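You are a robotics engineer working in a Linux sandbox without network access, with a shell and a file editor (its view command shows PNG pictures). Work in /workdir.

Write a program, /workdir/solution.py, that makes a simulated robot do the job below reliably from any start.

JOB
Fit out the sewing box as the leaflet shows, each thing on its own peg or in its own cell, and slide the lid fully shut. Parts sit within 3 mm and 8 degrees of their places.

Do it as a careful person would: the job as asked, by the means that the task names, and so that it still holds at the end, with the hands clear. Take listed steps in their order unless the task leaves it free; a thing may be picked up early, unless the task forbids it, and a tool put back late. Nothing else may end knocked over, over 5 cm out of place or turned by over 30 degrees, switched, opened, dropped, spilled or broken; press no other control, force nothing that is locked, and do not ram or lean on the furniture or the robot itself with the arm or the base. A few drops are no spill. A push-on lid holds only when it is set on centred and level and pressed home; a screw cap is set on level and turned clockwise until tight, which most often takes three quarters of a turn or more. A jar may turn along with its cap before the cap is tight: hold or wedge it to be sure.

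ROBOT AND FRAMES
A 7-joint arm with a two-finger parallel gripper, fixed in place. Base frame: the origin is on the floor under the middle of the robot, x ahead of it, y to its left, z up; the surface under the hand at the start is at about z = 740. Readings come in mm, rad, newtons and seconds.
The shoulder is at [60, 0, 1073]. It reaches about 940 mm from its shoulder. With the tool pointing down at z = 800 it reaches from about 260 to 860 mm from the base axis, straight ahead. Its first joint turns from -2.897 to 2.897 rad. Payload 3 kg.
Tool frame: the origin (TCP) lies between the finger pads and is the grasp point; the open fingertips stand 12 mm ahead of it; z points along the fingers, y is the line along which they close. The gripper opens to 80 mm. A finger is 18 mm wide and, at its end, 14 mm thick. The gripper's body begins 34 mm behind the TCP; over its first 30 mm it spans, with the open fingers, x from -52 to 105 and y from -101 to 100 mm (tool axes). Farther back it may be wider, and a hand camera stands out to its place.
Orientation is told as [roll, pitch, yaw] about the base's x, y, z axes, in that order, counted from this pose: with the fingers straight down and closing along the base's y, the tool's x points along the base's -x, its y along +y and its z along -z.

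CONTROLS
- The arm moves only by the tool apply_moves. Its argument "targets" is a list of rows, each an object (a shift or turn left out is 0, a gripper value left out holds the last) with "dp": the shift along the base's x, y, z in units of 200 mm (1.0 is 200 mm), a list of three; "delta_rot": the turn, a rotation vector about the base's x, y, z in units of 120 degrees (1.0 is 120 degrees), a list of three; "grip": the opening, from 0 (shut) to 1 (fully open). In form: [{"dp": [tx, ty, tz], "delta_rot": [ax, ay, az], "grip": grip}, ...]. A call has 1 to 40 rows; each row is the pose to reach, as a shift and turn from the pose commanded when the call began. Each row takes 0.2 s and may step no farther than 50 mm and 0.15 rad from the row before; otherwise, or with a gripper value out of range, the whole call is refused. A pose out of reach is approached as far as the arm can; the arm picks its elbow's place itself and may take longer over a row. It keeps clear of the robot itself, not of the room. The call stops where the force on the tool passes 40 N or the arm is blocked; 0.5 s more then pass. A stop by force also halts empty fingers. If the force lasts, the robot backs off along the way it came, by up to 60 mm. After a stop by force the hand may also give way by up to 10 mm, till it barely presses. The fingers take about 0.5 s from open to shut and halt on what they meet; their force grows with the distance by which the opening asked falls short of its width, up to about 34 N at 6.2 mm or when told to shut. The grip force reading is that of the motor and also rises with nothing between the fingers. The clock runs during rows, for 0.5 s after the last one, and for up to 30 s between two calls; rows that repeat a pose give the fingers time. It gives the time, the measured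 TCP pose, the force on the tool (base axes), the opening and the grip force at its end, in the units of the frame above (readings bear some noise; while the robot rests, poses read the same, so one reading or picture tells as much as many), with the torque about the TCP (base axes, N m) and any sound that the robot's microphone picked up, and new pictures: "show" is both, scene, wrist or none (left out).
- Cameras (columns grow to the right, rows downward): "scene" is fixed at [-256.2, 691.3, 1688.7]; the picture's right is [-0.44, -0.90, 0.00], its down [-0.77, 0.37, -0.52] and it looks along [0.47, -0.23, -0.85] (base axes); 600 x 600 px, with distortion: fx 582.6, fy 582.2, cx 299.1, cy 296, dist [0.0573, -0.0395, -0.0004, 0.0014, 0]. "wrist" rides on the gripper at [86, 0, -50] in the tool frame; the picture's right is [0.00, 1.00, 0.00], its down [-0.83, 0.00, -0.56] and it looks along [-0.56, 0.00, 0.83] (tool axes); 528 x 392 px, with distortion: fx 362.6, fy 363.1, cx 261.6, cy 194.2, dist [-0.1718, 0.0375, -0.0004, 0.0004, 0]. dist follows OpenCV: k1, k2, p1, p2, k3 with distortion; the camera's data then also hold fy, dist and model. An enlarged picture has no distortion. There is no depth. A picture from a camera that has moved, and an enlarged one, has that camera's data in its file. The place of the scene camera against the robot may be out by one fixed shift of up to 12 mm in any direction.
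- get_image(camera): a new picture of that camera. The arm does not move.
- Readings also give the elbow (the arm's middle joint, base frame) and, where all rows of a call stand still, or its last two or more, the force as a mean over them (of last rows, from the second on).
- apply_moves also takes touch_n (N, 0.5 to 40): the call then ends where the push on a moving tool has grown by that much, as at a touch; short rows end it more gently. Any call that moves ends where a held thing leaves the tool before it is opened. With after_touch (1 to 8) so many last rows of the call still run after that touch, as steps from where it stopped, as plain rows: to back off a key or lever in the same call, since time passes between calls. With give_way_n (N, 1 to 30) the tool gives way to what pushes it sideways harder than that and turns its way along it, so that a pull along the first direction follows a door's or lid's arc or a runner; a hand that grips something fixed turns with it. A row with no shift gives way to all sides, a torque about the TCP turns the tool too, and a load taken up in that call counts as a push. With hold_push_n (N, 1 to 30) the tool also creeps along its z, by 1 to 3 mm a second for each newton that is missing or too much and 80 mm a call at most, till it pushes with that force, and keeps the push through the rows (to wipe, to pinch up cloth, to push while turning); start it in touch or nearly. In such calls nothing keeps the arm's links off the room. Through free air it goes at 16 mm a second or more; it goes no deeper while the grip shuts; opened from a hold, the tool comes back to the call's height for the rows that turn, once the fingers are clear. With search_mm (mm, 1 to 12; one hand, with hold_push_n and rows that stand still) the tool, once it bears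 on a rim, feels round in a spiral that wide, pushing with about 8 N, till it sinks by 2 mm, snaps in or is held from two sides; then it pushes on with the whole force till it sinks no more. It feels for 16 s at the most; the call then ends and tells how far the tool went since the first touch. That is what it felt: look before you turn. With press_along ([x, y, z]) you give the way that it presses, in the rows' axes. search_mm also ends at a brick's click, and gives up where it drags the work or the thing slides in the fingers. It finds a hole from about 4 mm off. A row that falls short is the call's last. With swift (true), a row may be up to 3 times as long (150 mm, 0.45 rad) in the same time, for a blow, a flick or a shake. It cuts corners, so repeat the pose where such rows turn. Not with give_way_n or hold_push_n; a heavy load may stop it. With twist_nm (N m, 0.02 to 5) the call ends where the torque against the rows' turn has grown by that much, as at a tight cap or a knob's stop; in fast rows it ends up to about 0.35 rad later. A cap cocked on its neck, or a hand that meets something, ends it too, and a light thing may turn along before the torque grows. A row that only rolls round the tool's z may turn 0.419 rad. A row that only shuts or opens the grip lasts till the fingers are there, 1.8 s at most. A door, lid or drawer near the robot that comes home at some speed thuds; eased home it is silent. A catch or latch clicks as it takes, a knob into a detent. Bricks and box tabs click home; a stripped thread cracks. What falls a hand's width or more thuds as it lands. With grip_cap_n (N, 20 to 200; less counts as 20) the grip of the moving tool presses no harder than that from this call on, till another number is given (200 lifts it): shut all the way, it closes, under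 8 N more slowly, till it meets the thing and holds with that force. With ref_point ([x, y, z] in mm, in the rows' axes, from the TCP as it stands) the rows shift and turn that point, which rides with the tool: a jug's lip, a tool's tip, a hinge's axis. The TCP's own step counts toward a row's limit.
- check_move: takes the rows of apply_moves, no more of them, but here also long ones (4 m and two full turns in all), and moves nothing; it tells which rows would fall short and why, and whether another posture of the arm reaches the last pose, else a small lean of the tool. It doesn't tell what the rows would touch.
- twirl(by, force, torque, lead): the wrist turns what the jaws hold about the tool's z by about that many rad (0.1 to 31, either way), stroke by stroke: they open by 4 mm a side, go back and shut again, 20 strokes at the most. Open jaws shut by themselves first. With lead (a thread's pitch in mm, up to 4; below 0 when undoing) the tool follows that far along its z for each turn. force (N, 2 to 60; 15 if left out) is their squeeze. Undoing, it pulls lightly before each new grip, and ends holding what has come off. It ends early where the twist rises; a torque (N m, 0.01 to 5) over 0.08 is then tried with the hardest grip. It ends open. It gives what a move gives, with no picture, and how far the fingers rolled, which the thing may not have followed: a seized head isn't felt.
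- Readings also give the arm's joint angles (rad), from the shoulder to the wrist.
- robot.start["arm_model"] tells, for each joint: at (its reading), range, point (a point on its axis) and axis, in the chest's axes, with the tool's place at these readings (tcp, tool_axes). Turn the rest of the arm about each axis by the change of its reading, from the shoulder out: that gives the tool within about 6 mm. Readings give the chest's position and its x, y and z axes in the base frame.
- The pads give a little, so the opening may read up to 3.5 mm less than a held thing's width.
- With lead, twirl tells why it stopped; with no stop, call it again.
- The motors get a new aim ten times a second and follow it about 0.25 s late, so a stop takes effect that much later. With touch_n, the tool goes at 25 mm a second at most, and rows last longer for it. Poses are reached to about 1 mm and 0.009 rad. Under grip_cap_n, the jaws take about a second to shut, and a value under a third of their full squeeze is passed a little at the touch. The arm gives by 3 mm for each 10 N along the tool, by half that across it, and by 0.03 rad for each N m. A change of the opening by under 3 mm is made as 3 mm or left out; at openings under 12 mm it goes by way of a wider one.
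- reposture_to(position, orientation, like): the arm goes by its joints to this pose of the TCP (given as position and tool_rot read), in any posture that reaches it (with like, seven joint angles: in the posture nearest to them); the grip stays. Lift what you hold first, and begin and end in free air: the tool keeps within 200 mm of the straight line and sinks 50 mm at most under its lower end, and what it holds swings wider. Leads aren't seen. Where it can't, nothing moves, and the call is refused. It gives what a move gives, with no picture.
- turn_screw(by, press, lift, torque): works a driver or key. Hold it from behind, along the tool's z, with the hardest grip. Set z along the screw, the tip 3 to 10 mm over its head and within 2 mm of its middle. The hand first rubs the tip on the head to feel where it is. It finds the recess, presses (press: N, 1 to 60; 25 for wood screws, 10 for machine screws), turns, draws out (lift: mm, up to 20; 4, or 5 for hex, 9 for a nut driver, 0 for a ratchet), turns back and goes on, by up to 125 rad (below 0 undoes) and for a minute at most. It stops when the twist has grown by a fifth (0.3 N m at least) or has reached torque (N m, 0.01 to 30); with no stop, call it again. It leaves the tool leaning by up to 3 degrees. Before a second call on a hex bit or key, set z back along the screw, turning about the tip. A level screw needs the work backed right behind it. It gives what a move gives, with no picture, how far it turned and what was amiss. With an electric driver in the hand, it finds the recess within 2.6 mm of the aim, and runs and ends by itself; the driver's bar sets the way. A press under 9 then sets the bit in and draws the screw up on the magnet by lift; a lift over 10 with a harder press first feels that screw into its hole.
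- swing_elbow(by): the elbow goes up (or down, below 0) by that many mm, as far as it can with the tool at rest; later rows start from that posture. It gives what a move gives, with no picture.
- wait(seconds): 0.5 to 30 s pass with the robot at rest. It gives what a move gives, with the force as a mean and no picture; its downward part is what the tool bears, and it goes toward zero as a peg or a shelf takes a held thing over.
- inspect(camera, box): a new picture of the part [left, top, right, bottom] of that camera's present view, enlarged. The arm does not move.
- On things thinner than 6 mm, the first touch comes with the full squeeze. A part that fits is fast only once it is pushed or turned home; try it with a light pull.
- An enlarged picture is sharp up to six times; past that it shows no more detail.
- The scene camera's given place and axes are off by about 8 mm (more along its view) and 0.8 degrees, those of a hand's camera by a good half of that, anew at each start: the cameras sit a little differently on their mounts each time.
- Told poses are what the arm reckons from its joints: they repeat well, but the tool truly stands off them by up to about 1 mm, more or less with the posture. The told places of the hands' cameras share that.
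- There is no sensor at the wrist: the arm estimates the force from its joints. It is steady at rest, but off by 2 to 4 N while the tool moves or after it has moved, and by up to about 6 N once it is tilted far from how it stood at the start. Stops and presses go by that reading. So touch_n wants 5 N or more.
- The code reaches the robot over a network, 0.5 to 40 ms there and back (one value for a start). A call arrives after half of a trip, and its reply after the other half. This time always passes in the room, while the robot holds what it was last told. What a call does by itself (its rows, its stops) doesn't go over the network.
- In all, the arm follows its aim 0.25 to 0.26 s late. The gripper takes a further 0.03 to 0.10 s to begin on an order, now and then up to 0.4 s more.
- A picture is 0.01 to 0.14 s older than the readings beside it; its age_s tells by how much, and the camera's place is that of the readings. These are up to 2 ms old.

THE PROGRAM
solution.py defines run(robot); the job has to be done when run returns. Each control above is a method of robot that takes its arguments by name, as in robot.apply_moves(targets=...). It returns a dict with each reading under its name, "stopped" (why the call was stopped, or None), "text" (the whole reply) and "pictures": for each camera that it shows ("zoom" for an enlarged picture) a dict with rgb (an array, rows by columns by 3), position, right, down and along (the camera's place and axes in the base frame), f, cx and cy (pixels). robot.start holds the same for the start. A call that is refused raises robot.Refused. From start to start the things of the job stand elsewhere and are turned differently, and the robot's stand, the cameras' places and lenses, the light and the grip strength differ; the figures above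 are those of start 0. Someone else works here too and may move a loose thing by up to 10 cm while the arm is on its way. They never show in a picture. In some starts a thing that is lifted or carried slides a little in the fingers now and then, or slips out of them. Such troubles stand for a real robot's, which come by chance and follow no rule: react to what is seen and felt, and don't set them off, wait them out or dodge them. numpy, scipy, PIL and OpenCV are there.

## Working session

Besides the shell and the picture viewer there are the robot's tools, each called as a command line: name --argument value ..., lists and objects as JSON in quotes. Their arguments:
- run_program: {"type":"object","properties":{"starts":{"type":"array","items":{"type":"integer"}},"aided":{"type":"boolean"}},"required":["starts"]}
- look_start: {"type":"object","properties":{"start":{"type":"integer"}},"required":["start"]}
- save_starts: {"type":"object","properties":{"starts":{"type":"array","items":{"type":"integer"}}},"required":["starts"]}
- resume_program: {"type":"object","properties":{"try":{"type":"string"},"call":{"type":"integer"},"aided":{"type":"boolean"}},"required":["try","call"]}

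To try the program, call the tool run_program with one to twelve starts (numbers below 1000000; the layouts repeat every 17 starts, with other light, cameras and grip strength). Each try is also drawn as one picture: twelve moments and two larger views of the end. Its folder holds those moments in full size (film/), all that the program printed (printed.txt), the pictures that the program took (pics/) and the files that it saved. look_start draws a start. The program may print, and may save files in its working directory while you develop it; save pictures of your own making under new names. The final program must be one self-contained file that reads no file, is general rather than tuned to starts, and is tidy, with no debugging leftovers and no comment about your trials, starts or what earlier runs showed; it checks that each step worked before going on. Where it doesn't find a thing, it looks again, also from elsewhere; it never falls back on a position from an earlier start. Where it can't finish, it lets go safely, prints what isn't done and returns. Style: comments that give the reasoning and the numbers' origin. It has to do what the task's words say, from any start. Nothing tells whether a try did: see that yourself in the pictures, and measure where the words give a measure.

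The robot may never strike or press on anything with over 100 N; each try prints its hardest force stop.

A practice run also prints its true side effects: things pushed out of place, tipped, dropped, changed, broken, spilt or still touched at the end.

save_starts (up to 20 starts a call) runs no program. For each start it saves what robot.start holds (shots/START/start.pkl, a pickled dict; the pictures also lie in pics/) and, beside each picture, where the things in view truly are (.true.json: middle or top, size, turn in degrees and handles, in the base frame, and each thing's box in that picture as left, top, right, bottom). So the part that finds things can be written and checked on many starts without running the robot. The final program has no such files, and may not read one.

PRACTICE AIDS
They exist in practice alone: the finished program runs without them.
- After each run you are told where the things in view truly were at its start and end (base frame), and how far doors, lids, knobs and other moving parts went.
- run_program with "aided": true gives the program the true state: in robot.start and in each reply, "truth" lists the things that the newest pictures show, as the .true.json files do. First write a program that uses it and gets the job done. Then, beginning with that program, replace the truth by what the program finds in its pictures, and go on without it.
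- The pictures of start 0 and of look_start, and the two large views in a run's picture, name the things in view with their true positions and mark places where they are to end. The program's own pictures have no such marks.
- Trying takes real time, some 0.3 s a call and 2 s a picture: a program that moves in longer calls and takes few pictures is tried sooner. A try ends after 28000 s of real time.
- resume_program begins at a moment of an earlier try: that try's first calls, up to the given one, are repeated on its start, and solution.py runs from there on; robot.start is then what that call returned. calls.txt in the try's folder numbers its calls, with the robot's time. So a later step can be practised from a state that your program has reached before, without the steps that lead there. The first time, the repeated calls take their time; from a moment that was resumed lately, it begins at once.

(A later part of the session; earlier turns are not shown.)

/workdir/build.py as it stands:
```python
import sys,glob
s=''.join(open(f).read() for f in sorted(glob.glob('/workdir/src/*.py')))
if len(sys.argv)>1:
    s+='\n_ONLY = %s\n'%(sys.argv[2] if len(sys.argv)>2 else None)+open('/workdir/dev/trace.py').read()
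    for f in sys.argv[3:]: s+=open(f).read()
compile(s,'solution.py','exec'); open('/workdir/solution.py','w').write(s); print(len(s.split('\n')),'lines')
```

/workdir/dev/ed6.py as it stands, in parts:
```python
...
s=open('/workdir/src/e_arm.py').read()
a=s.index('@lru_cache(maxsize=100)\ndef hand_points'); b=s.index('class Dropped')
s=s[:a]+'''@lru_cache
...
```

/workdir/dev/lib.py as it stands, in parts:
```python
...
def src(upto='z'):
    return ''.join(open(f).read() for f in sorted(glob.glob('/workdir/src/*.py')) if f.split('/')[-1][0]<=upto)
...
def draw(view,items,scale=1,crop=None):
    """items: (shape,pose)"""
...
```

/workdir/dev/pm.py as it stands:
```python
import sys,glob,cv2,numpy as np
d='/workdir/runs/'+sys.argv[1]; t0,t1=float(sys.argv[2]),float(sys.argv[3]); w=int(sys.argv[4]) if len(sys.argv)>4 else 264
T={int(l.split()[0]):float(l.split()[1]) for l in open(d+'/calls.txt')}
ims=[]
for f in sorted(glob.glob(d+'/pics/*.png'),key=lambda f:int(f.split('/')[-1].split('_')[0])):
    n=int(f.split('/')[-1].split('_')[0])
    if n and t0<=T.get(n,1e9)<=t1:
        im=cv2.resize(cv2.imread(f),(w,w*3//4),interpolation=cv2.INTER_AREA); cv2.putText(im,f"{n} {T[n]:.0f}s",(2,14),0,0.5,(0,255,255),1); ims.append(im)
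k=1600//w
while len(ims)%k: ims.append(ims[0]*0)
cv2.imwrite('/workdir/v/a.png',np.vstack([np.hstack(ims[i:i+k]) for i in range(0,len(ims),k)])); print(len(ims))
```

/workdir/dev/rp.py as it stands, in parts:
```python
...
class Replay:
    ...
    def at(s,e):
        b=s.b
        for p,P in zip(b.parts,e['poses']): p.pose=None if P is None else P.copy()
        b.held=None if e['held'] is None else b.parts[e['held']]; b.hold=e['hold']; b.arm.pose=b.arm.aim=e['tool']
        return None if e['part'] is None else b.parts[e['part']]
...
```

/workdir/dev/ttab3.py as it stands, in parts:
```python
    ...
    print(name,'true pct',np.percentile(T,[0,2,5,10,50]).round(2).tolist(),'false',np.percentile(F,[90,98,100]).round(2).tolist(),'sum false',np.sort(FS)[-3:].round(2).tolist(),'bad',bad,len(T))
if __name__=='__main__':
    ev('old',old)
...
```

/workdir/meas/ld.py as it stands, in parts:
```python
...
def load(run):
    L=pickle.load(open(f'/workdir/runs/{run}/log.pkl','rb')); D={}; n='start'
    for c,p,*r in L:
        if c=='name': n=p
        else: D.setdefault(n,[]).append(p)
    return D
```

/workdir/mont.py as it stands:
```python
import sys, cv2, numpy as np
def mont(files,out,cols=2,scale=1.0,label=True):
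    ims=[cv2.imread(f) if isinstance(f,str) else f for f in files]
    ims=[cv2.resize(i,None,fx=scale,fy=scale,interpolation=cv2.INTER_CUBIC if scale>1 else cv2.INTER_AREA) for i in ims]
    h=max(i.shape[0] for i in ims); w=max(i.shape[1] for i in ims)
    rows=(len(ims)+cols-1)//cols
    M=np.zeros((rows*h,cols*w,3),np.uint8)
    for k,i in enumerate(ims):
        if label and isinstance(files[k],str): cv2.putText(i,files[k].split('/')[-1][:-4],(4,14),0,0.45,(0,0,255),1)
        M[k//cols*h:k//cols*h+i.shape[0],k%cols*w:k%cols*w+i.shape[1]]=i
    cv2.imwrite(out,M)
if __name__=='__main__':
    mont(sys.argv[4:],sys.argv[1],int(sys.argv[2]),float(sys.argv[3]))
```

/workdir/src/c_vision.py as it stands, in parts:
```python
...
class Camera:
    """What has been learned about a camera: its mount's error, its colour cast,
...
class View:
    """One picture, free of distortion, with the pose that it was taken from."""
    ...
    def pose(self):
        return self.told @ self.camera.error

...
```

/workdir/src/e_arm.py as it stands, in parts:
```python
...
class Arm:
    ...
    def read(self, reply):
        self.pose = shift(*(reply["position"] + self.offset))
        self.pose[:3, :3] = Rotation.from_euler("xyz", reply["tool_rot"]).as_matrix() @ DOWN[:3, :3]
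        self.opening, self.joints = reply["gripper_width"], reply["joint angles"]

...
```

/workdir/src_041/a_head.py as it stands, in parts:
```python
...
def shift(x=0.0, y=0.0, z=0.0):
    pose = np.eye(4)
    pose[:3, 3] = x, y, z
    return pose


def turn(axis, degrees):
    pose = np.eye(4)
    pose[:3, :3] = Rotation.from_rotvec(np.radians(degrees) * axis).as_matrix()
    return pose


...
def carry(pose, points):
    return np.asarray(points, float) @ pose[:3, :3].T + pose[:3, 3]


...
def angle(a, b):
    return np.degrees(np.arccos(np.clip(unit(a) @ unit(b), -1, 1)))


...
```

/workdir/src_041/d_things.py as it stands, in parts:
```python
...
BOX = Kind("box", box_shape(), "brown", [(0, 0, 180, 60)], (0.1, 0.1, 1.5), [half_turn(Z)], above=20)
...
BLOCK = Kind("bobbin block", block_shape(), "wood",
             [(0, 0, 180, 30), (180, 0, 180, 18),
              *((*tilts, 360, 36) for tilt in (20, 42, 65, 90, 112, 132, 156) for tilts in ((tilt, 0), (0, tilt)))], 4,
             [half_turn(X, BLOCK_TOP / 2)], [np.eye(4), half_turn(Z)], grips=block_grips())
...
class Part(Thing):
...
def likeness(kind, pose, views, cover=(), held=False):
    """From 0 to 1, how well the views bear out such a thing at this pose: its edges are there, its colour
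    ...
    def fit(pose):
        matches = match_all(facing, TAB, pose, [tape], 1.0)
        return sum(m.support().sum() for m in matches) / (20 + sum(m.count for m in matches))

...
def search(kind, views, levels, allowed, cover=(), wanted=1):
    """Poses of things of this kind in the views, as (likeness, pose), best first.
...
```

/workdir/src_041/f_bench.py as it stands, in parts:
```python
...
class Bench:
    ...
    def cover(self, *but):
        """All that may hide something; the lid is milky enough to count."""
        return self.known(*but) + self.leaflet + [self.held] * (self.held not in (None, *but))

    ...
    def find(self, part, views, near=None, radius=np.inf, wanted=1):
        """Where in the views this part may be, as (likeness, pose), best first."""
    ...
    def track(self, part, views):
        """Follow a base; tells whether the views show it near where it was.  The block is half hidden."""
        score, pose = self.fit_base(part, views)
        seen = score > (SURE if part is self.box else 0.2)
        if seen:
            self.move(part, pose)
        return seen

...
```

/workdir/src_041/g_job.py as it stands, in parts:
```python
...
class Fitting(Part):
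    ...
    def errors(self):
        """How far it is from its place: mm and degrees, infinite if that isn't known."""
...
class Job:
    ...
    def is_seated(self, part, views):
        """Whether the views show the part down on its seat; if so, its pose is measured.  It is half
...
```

View /workdir/v/a.png

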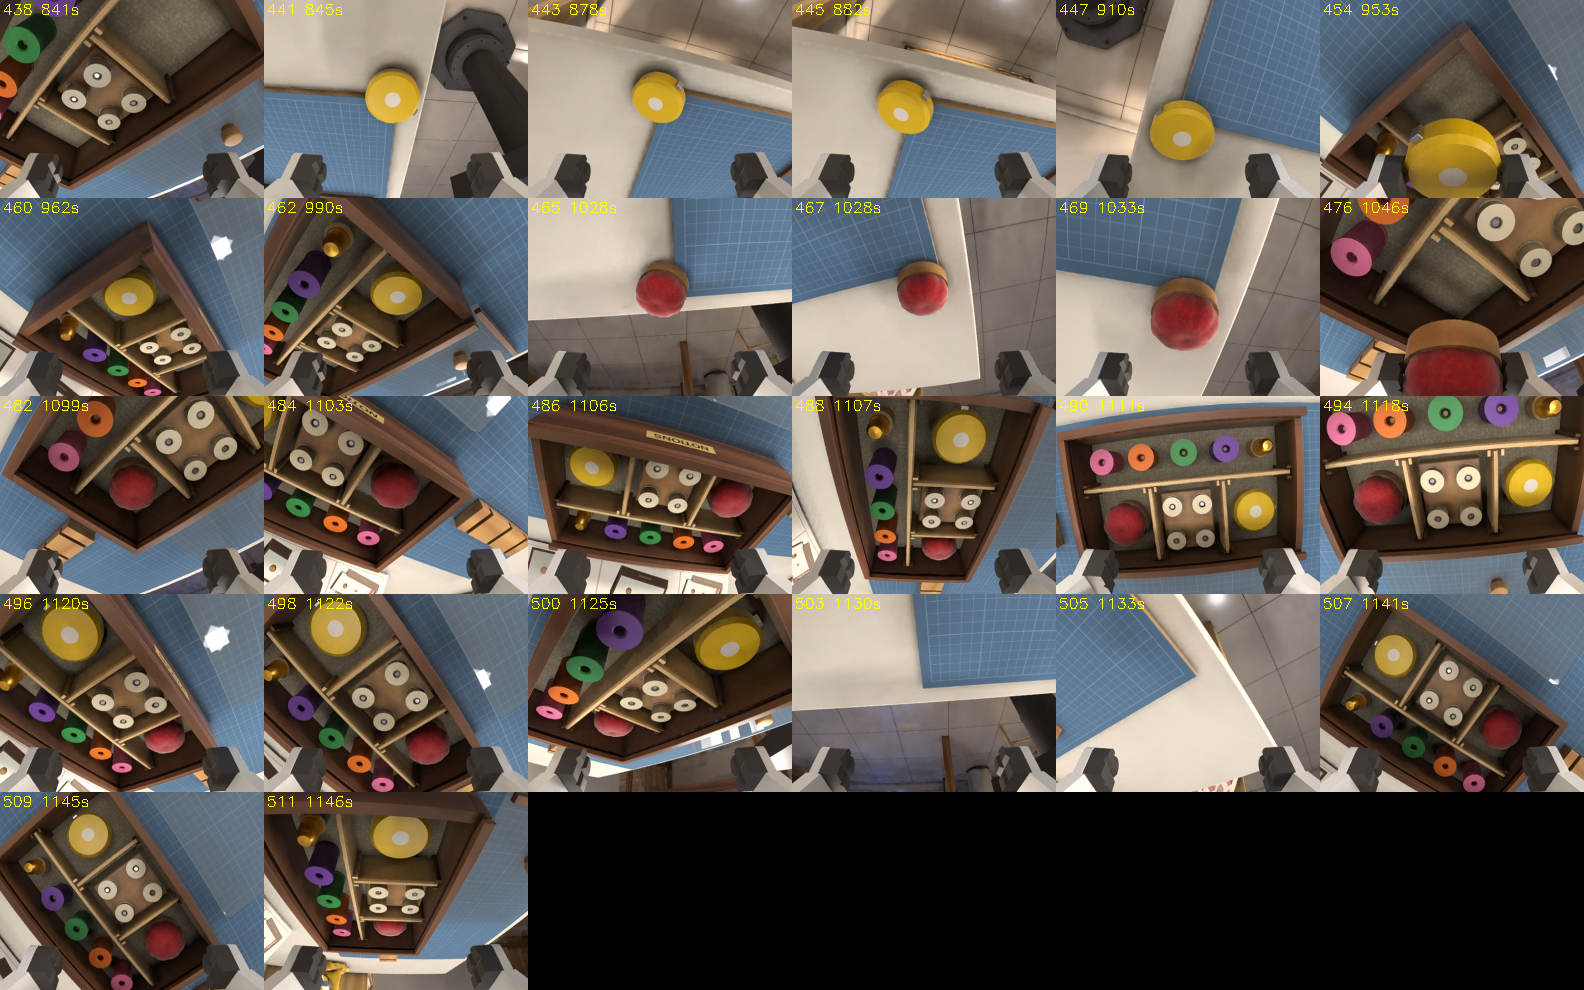

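```bash
cd /workdir/dev && cat ../runs/041_start116/pics/476_wrist.json; cat > t116.py <<'E'
from lib import *
import cv2
exec(src('z'))
d='/workdir/runs/041_start116/pics/'
cam=Camera()
def view(n):
    p=json.load(open(d+f'{n:03d}_wrist.json')); p=dict(p,rgb=cv2.imread(d+f'{n:03d}_wrist.png')[:,:,::-1].copy())
    return View(p,cam,80)
A=shift(425,566,748)@turn(Z,-45); B=shift(407,546,748)@turn(Z,-43)
ims=[]
for n in (462,476,482,484):
    v=view(n)
    ims.append(np.hstack([draw(v,[(BOX.shape,P)]) for P in (A,B)]))
cv2.imwrite('/workdir/v/a.png',cv2.resize(np.vstack([np.hstack(ims[:2]),np.hstack(ims[2:])]),None,fx=0.68,fy=0.68,interpolation=cv2.INTER_AREA))
E
OMP_NUM_THREADS=1 timeout 100 python3 t116.py; sed -n 465,486p ../runs/041_start116/calls.txt | tr '\n' ';'
```

```text
{"position": [444.1, 590.4, 881.1], "right": [-0.0835, -0.9965, -0.0107], "down": [-0.7523, 0.0561, 0.6565], "along": [-0.6536, 0.0629, -0.7542], "f": 362.6, "cx": 261.6, "cy": 194.2, "fy": 363.1, "dist": [-0.1718, 0.0375, -0.0004, 0.0004, 0], "model": "radial", "age_s": 0.092}465 1027.5 s apply_moves;466 1027.6 s get_image;467 1028.4 s apply_moves;468 1032.0 s apply_moves;469 1033.1 s apply_moves;470 1035.0 s apply_moves;471 1036.6 s apply_moves;472 1038.9 s apply_moves;473 1039.0 s get_image;474 1043.8 s apply_moves;475 1046.1 s apply_moves;476 1046.1 s get_image;477 1064.0 s apply_moves;478 1064.0 s get_image;479 1066.0 s apply_moves;480 1066.0 s get_image;481 1096.9 s swing_elbow;482 1099.2 s apply_moves;483 1099.2 s get_image;484 1102.6 s apply_moves;485 1102.7 s get_image;486 1105.5 s swing_elbow;
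```

View /workdir/v/a.png

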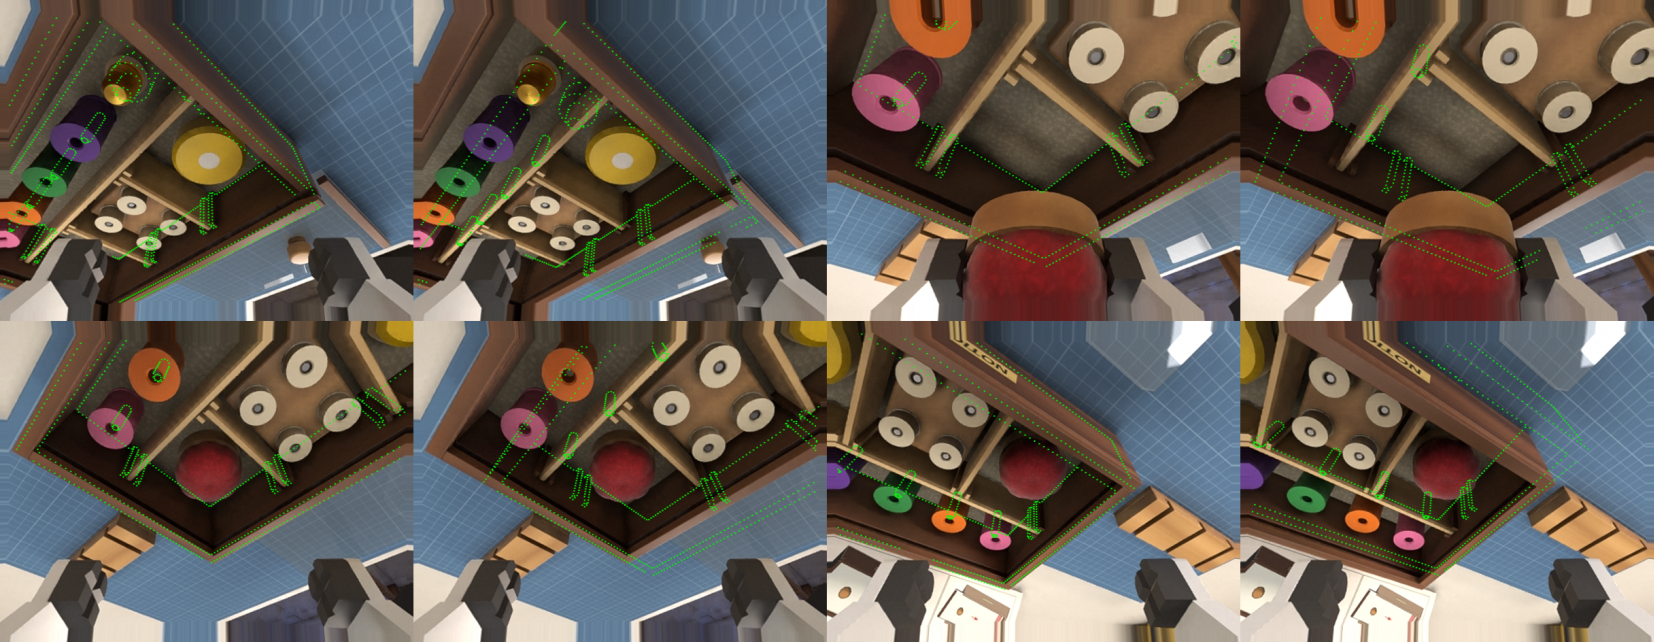

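```bash
cd /workdir/dev && cat > t116.py <<'E'
from lib import *
import cv2
exec(src('z'))
d='/workdir/runs/041_start116/pics/'
cam=Camera()
A=shift(425,566,748)@turn(Z,-45)
ims=[]
for f in sorted(glob.glob(d+'*.png')):
    n=int(f.split('/')[-1][:3])
    if n<490: continue
    if 'wrist' in f:
        p=dict(json.load(open(f[:-3]+'json')),rgb=cv2.imread(f)[:,:,::-1].copy()); im=draw(View(p,cam,80),[(BOX.shape,A)])[40:-40,40:-40]
    else: im=cv2.imread(f)
    im=cv2.resize(im,(264,198),interpolation=cv2.INTER_AREA); cv2.putText(im,str(n),(2,14),0,0.5,(0,255,255),1); ims.append(im)
while len(ims)%6: ims.append(ims[0]*0)
cv2.imwrite('/workdir/v/a.png',np.vstack([np.hstack(ims[i:i+6]) for i in range(0,len(ims),6)]))
E
OMP_NUM_THREADS=1 timeout 100 python3 t116.py; sed -n '486,$p' ../runs/041_start116/calls.txt | sed 's/apply_moves/m/;s/get_image/I/;s/\.[0-9] s//' | tr '\n' ';'
```

```text
486 1105 swing_elbow;487 1107 m;488 1107 I;489 1110 m;490 1110 I;491 1112 swing_elbow;492 1114 m;493 1114 I;494 1117 m;495 1117 I;496 1119 swing_elbow;497 1121 m;498 1121 I;499 1124 m;500 1124 I;501 1128 swing_elbow;502 1130 m;503 1130 I;504 1133 m;505 1133 I;506 1137 m;507 1140 m;508 1143 m;509 1144 m;510 1146 m;511 1146 I;512 1150 m;513 1151 I;514 1153 swing_elbow;515 1156 m;516 1156 I;517 1160 m;518 1160 I;519 1165 m;520 1168 m;521 1170 m;522 1172 m;523 1173 m;524 1173 I;525 1177 m;526 1177 I;527 1182 m;528 1182 I;529 1185 m;530 1185 I;531 1188 m;532 1188 I;533 1190 m;534 1190 I;535 1191 inspect;536 1198 m;537 1198 I;538 1198 m;539 1202 m;540 1203 m;541 1203 I;542 1205 m;543 1208 m;544 1208 I;545 1209 inspect;546 1210 m;547 1213 m;548 1216 m;549 1216 inspect;550 1219 m;551 1219 inspect;552 1223 m;553 1223 inspect;554 1229 m;555 1230 m;556 1231 m;557 1233 m;558 1233 I;559 1239 m;560 1239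 I;561 1246 m;562 1249 m;563 1255 m;564 1256 m;565 1258 m;566 1260 m;567 1260 I;568 1265 m;569 1266 I;570 1267 m;
```

View /workdir/v/a.png

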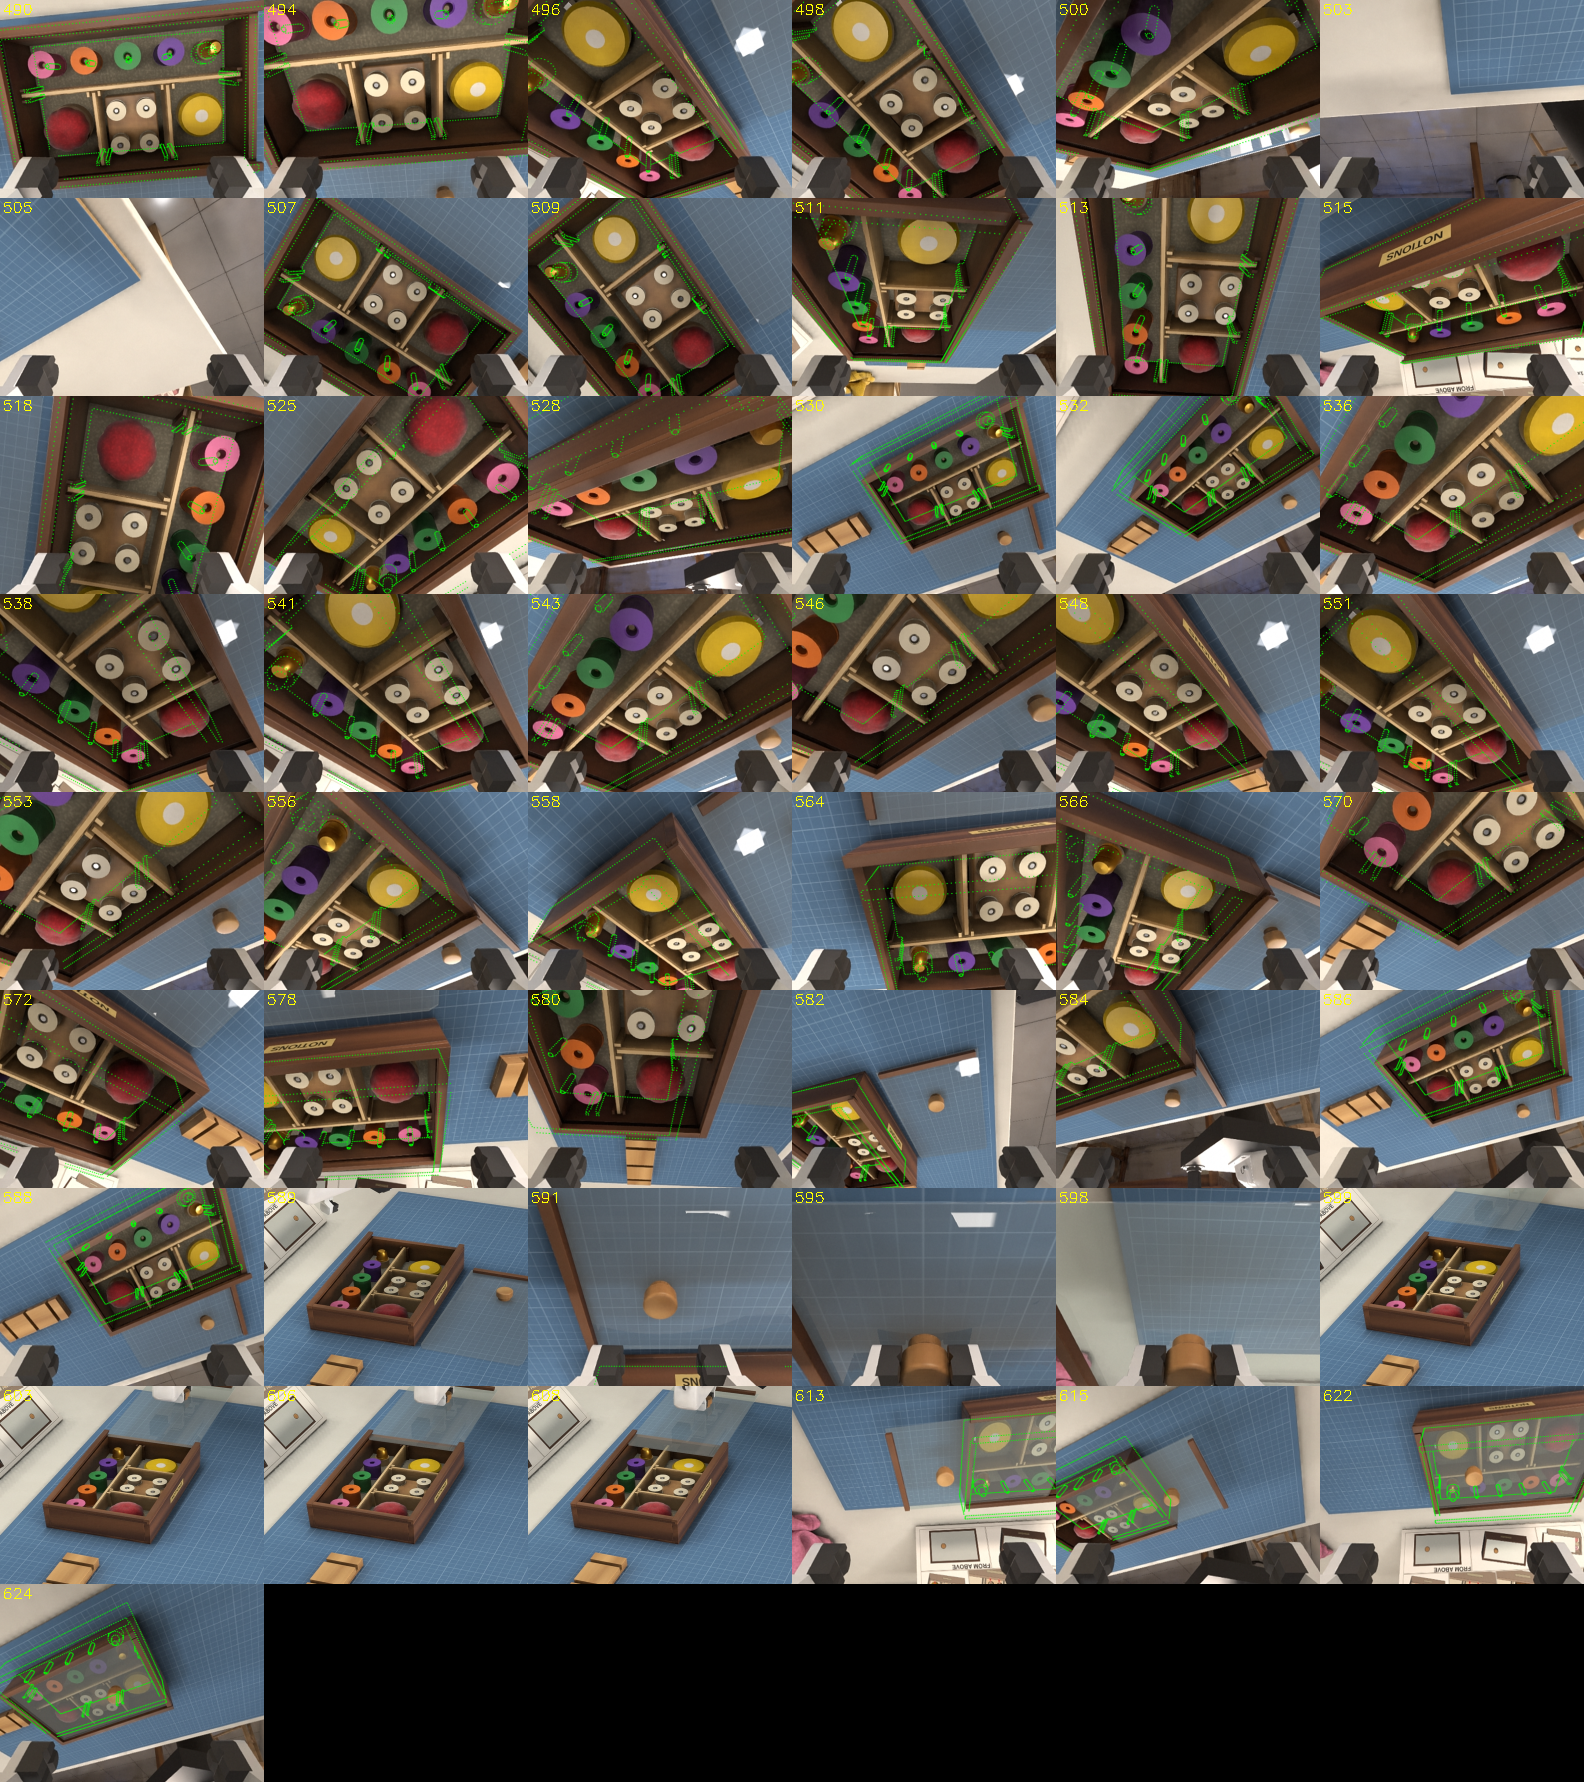

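```bash
cd /workdir && python3 build.py dev None
```

```text
2614 lines
```

run_program --starts '[116,118]' --aided true

```text
start 116: the program ran to its end; ended at 950 s after 455 calls; force stops 0; side effects: none; picture: runs/042_start116/film.png
truly, at the start (base frame, mm): walnut sewing box middle [425.0, 566.0, 778.0], turned -45.0 degrees; long divider middle [152.0, 788.0, 766.0], turned -171.0 degrees; short divider middle [221.0, 716.0, 772.0], turned 45.0 degrees; short divider middle [257.0, 681.0, 772.0], turned 45.0 degrees; pink silk reel middle [521.0, 429.0, 766.0], turned -116.0 degrees; orange silk reel middle [758.0, 410.0, 752.0], turned -45.0 degrees; green silk reel middle [676.0, 404.0, 766.0], turned -144.0 degrees; purple silk reel middle [469.0, 679.0, 757.0], turned 30.0 degrees; brass thimble middle [622.0, 549.0, 750.0], turned -72.0 degrees; bobbin block middle [203.0, 598.0, 763.0], turned -93.0 degrees; cream bobbin middle [435.0, 257.0, 755.0], turned -123.0 degrees; cream bobbin middle [361.0, 298.0, 755.0], turned 70.0 degrees; cream bobbin middle [445.0, 373.0, 755.0], turned -13.0 degrees; cream bobbin middle [379.0, 259.0, 755.0], turned -100.0 degrees; red pincushion middle [-19.0, 653.0, 763.0], turned -52.0 degrees; round tape measure middle [497.0, 117.0, 755.0], turned -166.0 degrees
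truly, at the end (base frame, mm): walnut sewing box middle [422.0, 569.0, 778.0], turned -45.0 degrees; long divider middle [431.0, 578.0, 771.0], turned -45.0 degrees; short divider middle [430.0, 524.0, 771.0], turned 45.0 degrees; short divider middle [377.0, 576.0, 771.0], turned 45.0 degrees; pink silk reel middle [394.0, 659.0, 771.0], turned 138.0 degrees; orange silk reel middle [423.0, 629.0, 771.0], turned 11.0 degrees; green silk reel middle [453.0, 599.0, 771.0], turned -114.0 degrees; purple silk reel middle [483.0, 570.0, 771.0], turned 45.0 degrees; brass thimble middle [513.0, 540.0, 780.0], turned -71.0 degrees; bobbin block middle [403.0, 549.0, 768.0], turned 136.0 degrees; cream bobbin middle [405.0, 573.0, 778.0], turned -152.0 degrees; cream bobbin middle [378.0, 546.0, 778.0], turned -5.0 degrees; cream bobbin middle [401.0, 524.0, 778.0], turned -101.0 degrees; cream bobbin middle [427.0, 551.0, 778.0], turned -68.0 degrees; red pincushion middle [350.0, 602.0, 772.0], turned -87.0 degrees; round tape measure middle [456.0, 497.0, 763.0], turned -43.0 degrees
Done: all parts are in place and the lid is shut.

start 118: the program ran to its end; ended at 1080 s after 498 calls; force stops 0; side effects: none; picture: runs/042_start118/film.png
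truly, at the start (base frame, mm): walnut sewing box middle [528.0, 588.0, 778.0], turned -59.0 degrees; long divider middle [258.0, 750.0, 772.0], turned 45.0 degrees; short divider middle [292.0, 716.0, 772.0], turned 45.0 degrees; short divider middle [327.0, 681.0, 772.0], turned 45.0 degrees; pink silk reel middle [718.0, 521.0, 757.0], turned 114.0 degrees; orange silk reel middle [762.0, 476.0, 752.0], turned -45.0 degrees; green silk reel middle [642.0, 468.0, 766.0], turned -168.0 degrees; purple silk reel middle [788.0, 451.0, 752.0], turned 138.0 degrees; brass thimble middle [798.0, 365.0, 759.0], turned -85.0 degrees; bobbin block middle [245.0, 568.0, 763.0], turned 153.0 degrees; cream bobbin middle [466.0, 271.0, 755.0], turned -33.0 degrees; cream bobbin middle [561.0, 233.0, 755.0], turned 166.0 degrees; cream bobbin middle [415.0, 242.0, 749.0], turned 129.0 degrees; cream bobbin middle [503.0, 288.0, 755.0], turned -38.0 degrees; red pincushion middle [87.0, 801.0, 758.0], turned 142.0 degrees; round tape measure middle [588.0, 144.0, 757.0], turned -166.0 degrees
truly, at the end (base frame, mm): walnut sewing box middle [525.0, 590.0, 778.0], turned -59.0 degrees; long divider middle [536.0, 596.0, 771.0], turned -59.0 degrees; short divider middle [521.0, 544.0, 771.0], turned 31.0 degrees; short divider middle [482.0, 607.0, 771.0], turned 31.0 degrees; pink silk reel middle [518.0, 685.0, 771.0], turned 160.0 degrees; orange silk reel middle [540.0, 649.0, 771.0], turned 123.0 degrees; green silk reel middle [562.0, 613.0, 771.0], turned 150.0 degrees; purple silk reel middle [584.0, 576.0, 771.0], turned -24.0 degrees; brass thimble middle [605.0, 540.0, 780.0], turned -98.0 degrees; bobbin block middle [501.0, 575.0, 768.0], turned 121.0 degrees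; cream bobbin middle [510.0, 598.0, 778.0], turned -141.0 degrees; cream bobbin middle [525.0, 571.0, 778.0], turned -168.0 degrees; cream bobbin middle [493.0, 552.0, 778.0], turned 141.0 degrees; cream bobbin middle [477.0, 579.0, 778.0], turned -124.0 degrees; red pincushion middle [462.0, 639.0, 772.0], turned -147.0 degrees; round tape measure middle [541.0, 512.0, 763.0], turned -58.0 degrees
Done: all parts are in place and the lid is shut.
```

```bash
cd /workdir/dev && python3 anom.py '042_*' | cut -c1-150; grep -h "reseat\|recheck" ../runs/04[02]*/trace.txt ../runs/039*/trace.txt | grep -v "^.*recheck" | cut -c1-170; cat > t116b.py <<'E'
from rp import *
R=Replay('042_start116'); b=R.b; job=R.job
e=[e for e in R.ev if e['name']=='recheck'][-1]; R.at(e)
d='/workdir/runs/041_start116/pics/'
def view(n):
    p=dict(json.load(open(d+f'{n:03d}_wrist.json')),rgb=cv2.imread(d+f'{n:03d}_wrist.png')[:,:,::-1].copy())
    return View(p,b.camera,80)
block=job.steps[8]
print('clarity',b.camera.clarity,b.box.pose[:3,3])
V=[view(n) for n in (486,488,490)]
print(b.track(b.box,V),b.box.pose[:3,3])
if __name__=='__main__':
  for p in job.steps:
    r=job.is_seated(p,V); print(p.kind.name,r,np.round(p.errors(),1),round(likeness(p.kind,p.pose,V,b.cover(p)),2))
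  for ns in ((486,488,490),(494,496),(498,500),(507,509,511),(513,515)):
    V=[view(n) for n in ns]; keep=block.pose.copy()
    r=job.is_seated(block,V); print(ns,r,np.round(block.errors(),1),round(likeness(BLOCK,block.pose,V,b.cover(block)),2))
    block.pose=keep
    print('   fit',round(b.fit(block,V)[0],2),[(round(s,2),carry(inv(b.box.pose),carry(P,BLOCK.shape.middle)).round(),round(angle(P[:3,2],Z))) for s,P in b.find(block,V,block.middle,55)[:3]])
E
OMP_NUM_THREADS=1 timeout 400 python3 t116b.py; sed -n '/^def likeness/,/^def align_tab/p' ../src/d_things.py; grep -n "^SURE\|^LIKELY\|SURE, \|LIKELY, " ../src/*.py
```

```text
== 042_start116  [950s p140] end cpu 296s mem 359 MB
== 042_start118 {'orange reel': 4} [1080s p151] end cpu 343s mem 356 MB
[193s p28] STOP stopped in row 12: the force on the tool changed by as much as was asked; the commanded pose now lies on the r [484.7, 606.4, 790.4] [
[245s p34] STOP stopped in row 12: the force on the tool changed by as much as was asked; the commanded pose now lies on the r [522.3, 542.8, 788.4] [
[331s p45] DROPPED off home [259. 100.9 14.4] force [0.4, 0.6, -1.6] q [-19 -37 28]
clarity 0.9811640718452 [425.05 567.82 747.84]
True [424.   566.28 747.89]
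long divider True [0.6 0.1] 0.48
short divider True [0.3 0.1] 0.39
short divider True [0.5 0.4] 0.35
pink reel True [0.5 0.2] 0.59
orange reel True [0.2 0.2] 0.62
green reel True [0.3 0.2] 0.65
purple reel True [0.2 0.2] 0.67
thimble True [0.8 0.1] 0.56
bobbin block True [2.2 0.1] 0.42
bobbin True [0.8 0.1] 0.56
bobbin True [0.8 0.1] 0.55
bobbin True [0.8 0.1] 0.58
bobbin True [0.8 0.1] 0.56
tape measure True [0.4 0.1] 0.73
pincushion True [1.1 0. ] 0.53
(486, 488, 490) True [2.2 0.1] 0.42
   fit 0.41 [(np.float64(0.27), array([ -1., -30.,  21.]), 0), (np.float64(0.19), array([ -4., -19.,  28.]), 180), (np.float64(0.17), array([  5., -33.,  45.]), 180)]
(494, 496) True [2.6 0.6] 0.31
   fit 0.34 [(np.float64(0.22), array([  7., -53.,  63.]), 50), (np.float64(0.2), array([  1., -14.,  28.]), 179), (np.float64(0.11), array([-27., -26.,   9.]), 132)]
(498, 500) True [2.2 0.1] 0.3
   fit 0.17 [(np.float64(0.25), array([33.,  0., 60.]), 57), (np.float64(0.21), array([ -3., -29.,  22.]), 7), (np.float64(0.2), array([ 12., -42.,  68.]), 25)]
(507, 509, 511) True [3.3 0.3] 0.27
   fit 0.31 [(np.float64(0.28), array([ 1., -7., 61.]), 112), (np.float64(0.24), array([ -1., -10.,  23.]), 180), (np.float64(0.14), array([ -6., -35.,  50.]), 163)]
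(513, 515) True [1.9 0.2] 0.35
   fit 0.17 [(np.float64(0.32), array([ -3., -30.,  16.]), 0), (np.float64(0.21), array([ -2., -11.,  37.]), 1), (np.float64(0.2), array([ 50., -18.,  50.]), 109)]
def likeness(kind, pose, views, cover=(), held=False):
    """From 0 to 1, how well the views bear out such a thing at this pose: its edges are there, its colour
    fills it, and that colour ends at its contour.  Of a held thing the coloured part may be out of the picture."""
    edges, inside, outside = [], [np.ones(4 * held)], []
    for m in match_all(views, kind.shape, pose, cover, 1.0):
        # Edges of a rare direction count for more, or any two parallel lines would do.
        ways = np.rint(np.angle(m.normals @ [1, 1j]) * 4 / np.pi).astype(int) % 4
        shares = np.bincount(ways)[ways] ** -0.5
        weights = m.support() / m.view.camera.clarity
        edges.append(weights * shares / shares.mean())
        mask, core = m.view.mask(kind.colour), carry(pose, kind.core)
        inside.append(sample(mask, m.view.project(core[m.view.sees(core, cover)])) / 255)
        outside.append(1 - sample(mask, m.pixels + m.outward * (2 + m.scale))[m.outward.any(1)] / 255)
    if not edges:
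        return 0.0
    edges, inside, outside = map(np.concatenate, (edges, inside, outside))
    if len(inside) < 4 or len(outside) < 5:
        return 0.0
    return edges.sum() / (len(edges) + 10) * min(1.0, inside.mean() / 0.8) * (0.45 + 0.55 * outside.mean())


def odds_of(kind, pose, others):
    """A factor for the likeness of a pose: less upside down, and less yet in mid-air or inside something,
    give or take a fit's error.  Inside a thing of the same colour, it is that thing which has been seen."""
    if kind is LID:     # the box's shape has no grooves
        return 1
    points = carry(pose, kind.shape.edges[:, :3])
    foot = points[:, 2].min() - TABLE
    borne = -5 < foot < BOARD_HEIGHT + 5 or foot > 0 and distance(others, points - 4 * Z, 2).min() < 1
    inside = [other for other in others if (distance([other], points, 1) < -1.5).mean() > 0.1]
    if any(isinstance(other, Part) and other.kind.colour == kind.colour for other in inside):
        return 0.2
    return (1 if pose[2, 2] > -0.5 else 0.75 if kind is BLOCK else 0.9) * (1 if borne and not inside else 0.6)


def align_tab(tape, views):
../src/d_things.py:220:LIKELY, SURE = 0.3, 0.42
```

```bash
cd /workdir && python3 - <<'E'
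import glob,re
for d in sorted(glob.glob('runs/03[3-9]*')+glob.glob('runs/04*')):
    try: L=open(d+'/trace.txt').read().split('\n')
    except: continue
    o=[]
    for l in L:
        m=re.search(r'\] seat bobbin block.* s(\S+) (HOME|NOT) err (\S+) mm (\S+) deg',l)
        if m: o.append(f"{m.group(3)}/{m.group(4)}"+('' if m.group(2)=='HOME' else 'N'))
        if 'drag' in l and 'block' in l: o.append('drag'+l.split('drag ')[1][0])
        m=re.search(r"recheck.*\[('.*)\]",l)
        if m and len(m.group(1).split(','))==15: o.append('re '+m.group(1).split(',')[8].strip(" '"))
    if o: print(d[5:].replace('_start',':'),' '.join(o),end=' | ')
E
echo; python3 dev/pm.py 041_start118 0 1600 160
```

```text
033:34 1.1/0.2 | 033:36 1.2/1.8 | 033:41 1.0/0.1 | 033:49 1.1/2.9 | 034:35 1.6/0.8 re 1.6 | 034:38 1.0/0.7 re 1.0 | 034:43 1.0/0.5 re 1.1 | 034:50 0.9/0.3 re 0.9 | 036:48 1.6/0.2 re 1.0 | 036:51 2.4/2.8 dragT 0.6/2.8 re 0.6 | 036:53 1.0/0.2 re 0.9 | 036:55 2.1/1.5 dragT 1.0/1.6 re 0.8 | 036:58 1.1/0.4 re 1.1 | 036:63 0.7/0.4 re 0.7 | 038:80 0.9/0.5 re 1.1 | 038:84 0.8/0.2 re 0.6 | 039:101 1.6/0.3 re 1.7 | 039:80 1.2/0.3 re 1.3 | 039:84 0.8/0.6 re 1.3 | 039:89 0.9/0.2 re 0.7 | 039:90 1.8/0.1 dragT 0.6/0.3 re 0.8 | 039:91 0.6/0.3 re 0.8 | 039:92 0.8/0.7 re 1.0 | 039:93 1.0/0.2 re 1.3 | 039:94 1.2/0.1 re 1.1 | 039:95 2.9/0.8 dragT 1.0/1.0 re 0.8 | 039:96 1.2/0.5 re 1.3 | 039:97 0.7/0.3 re 1.3 | 040:100 0.8/1.8 re 0.8 | 040:102 1.1/0.3 re 1.1 | 040:103 0.7/0.3 re 0.8 | 040:104 1.0/0.3 re 1.7 | 040:105 2.3/0.2 dragT 0.6/0.2 re 1.0 | 040:106 1.1/2.2 re 1.4 | 040:107 1.2/0.3 re 0.9 | 040:108 0.8/0.4 re 1.3 | 040:109 3.5/2.8 dragT 1.2/2.6 re 1.4 | 040:111 2.0/0.3 dragT 1.0/0.5 re 0.8 | 040:98 1.3/0.3 re 1.8 | 040:99 0.5/0.8 re 0.5 | 042:116 0.9/0.4 re 0.9 | 042:118 2.2/0.3 dragT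 0.9/0.3 re 0.9 | 
190
```

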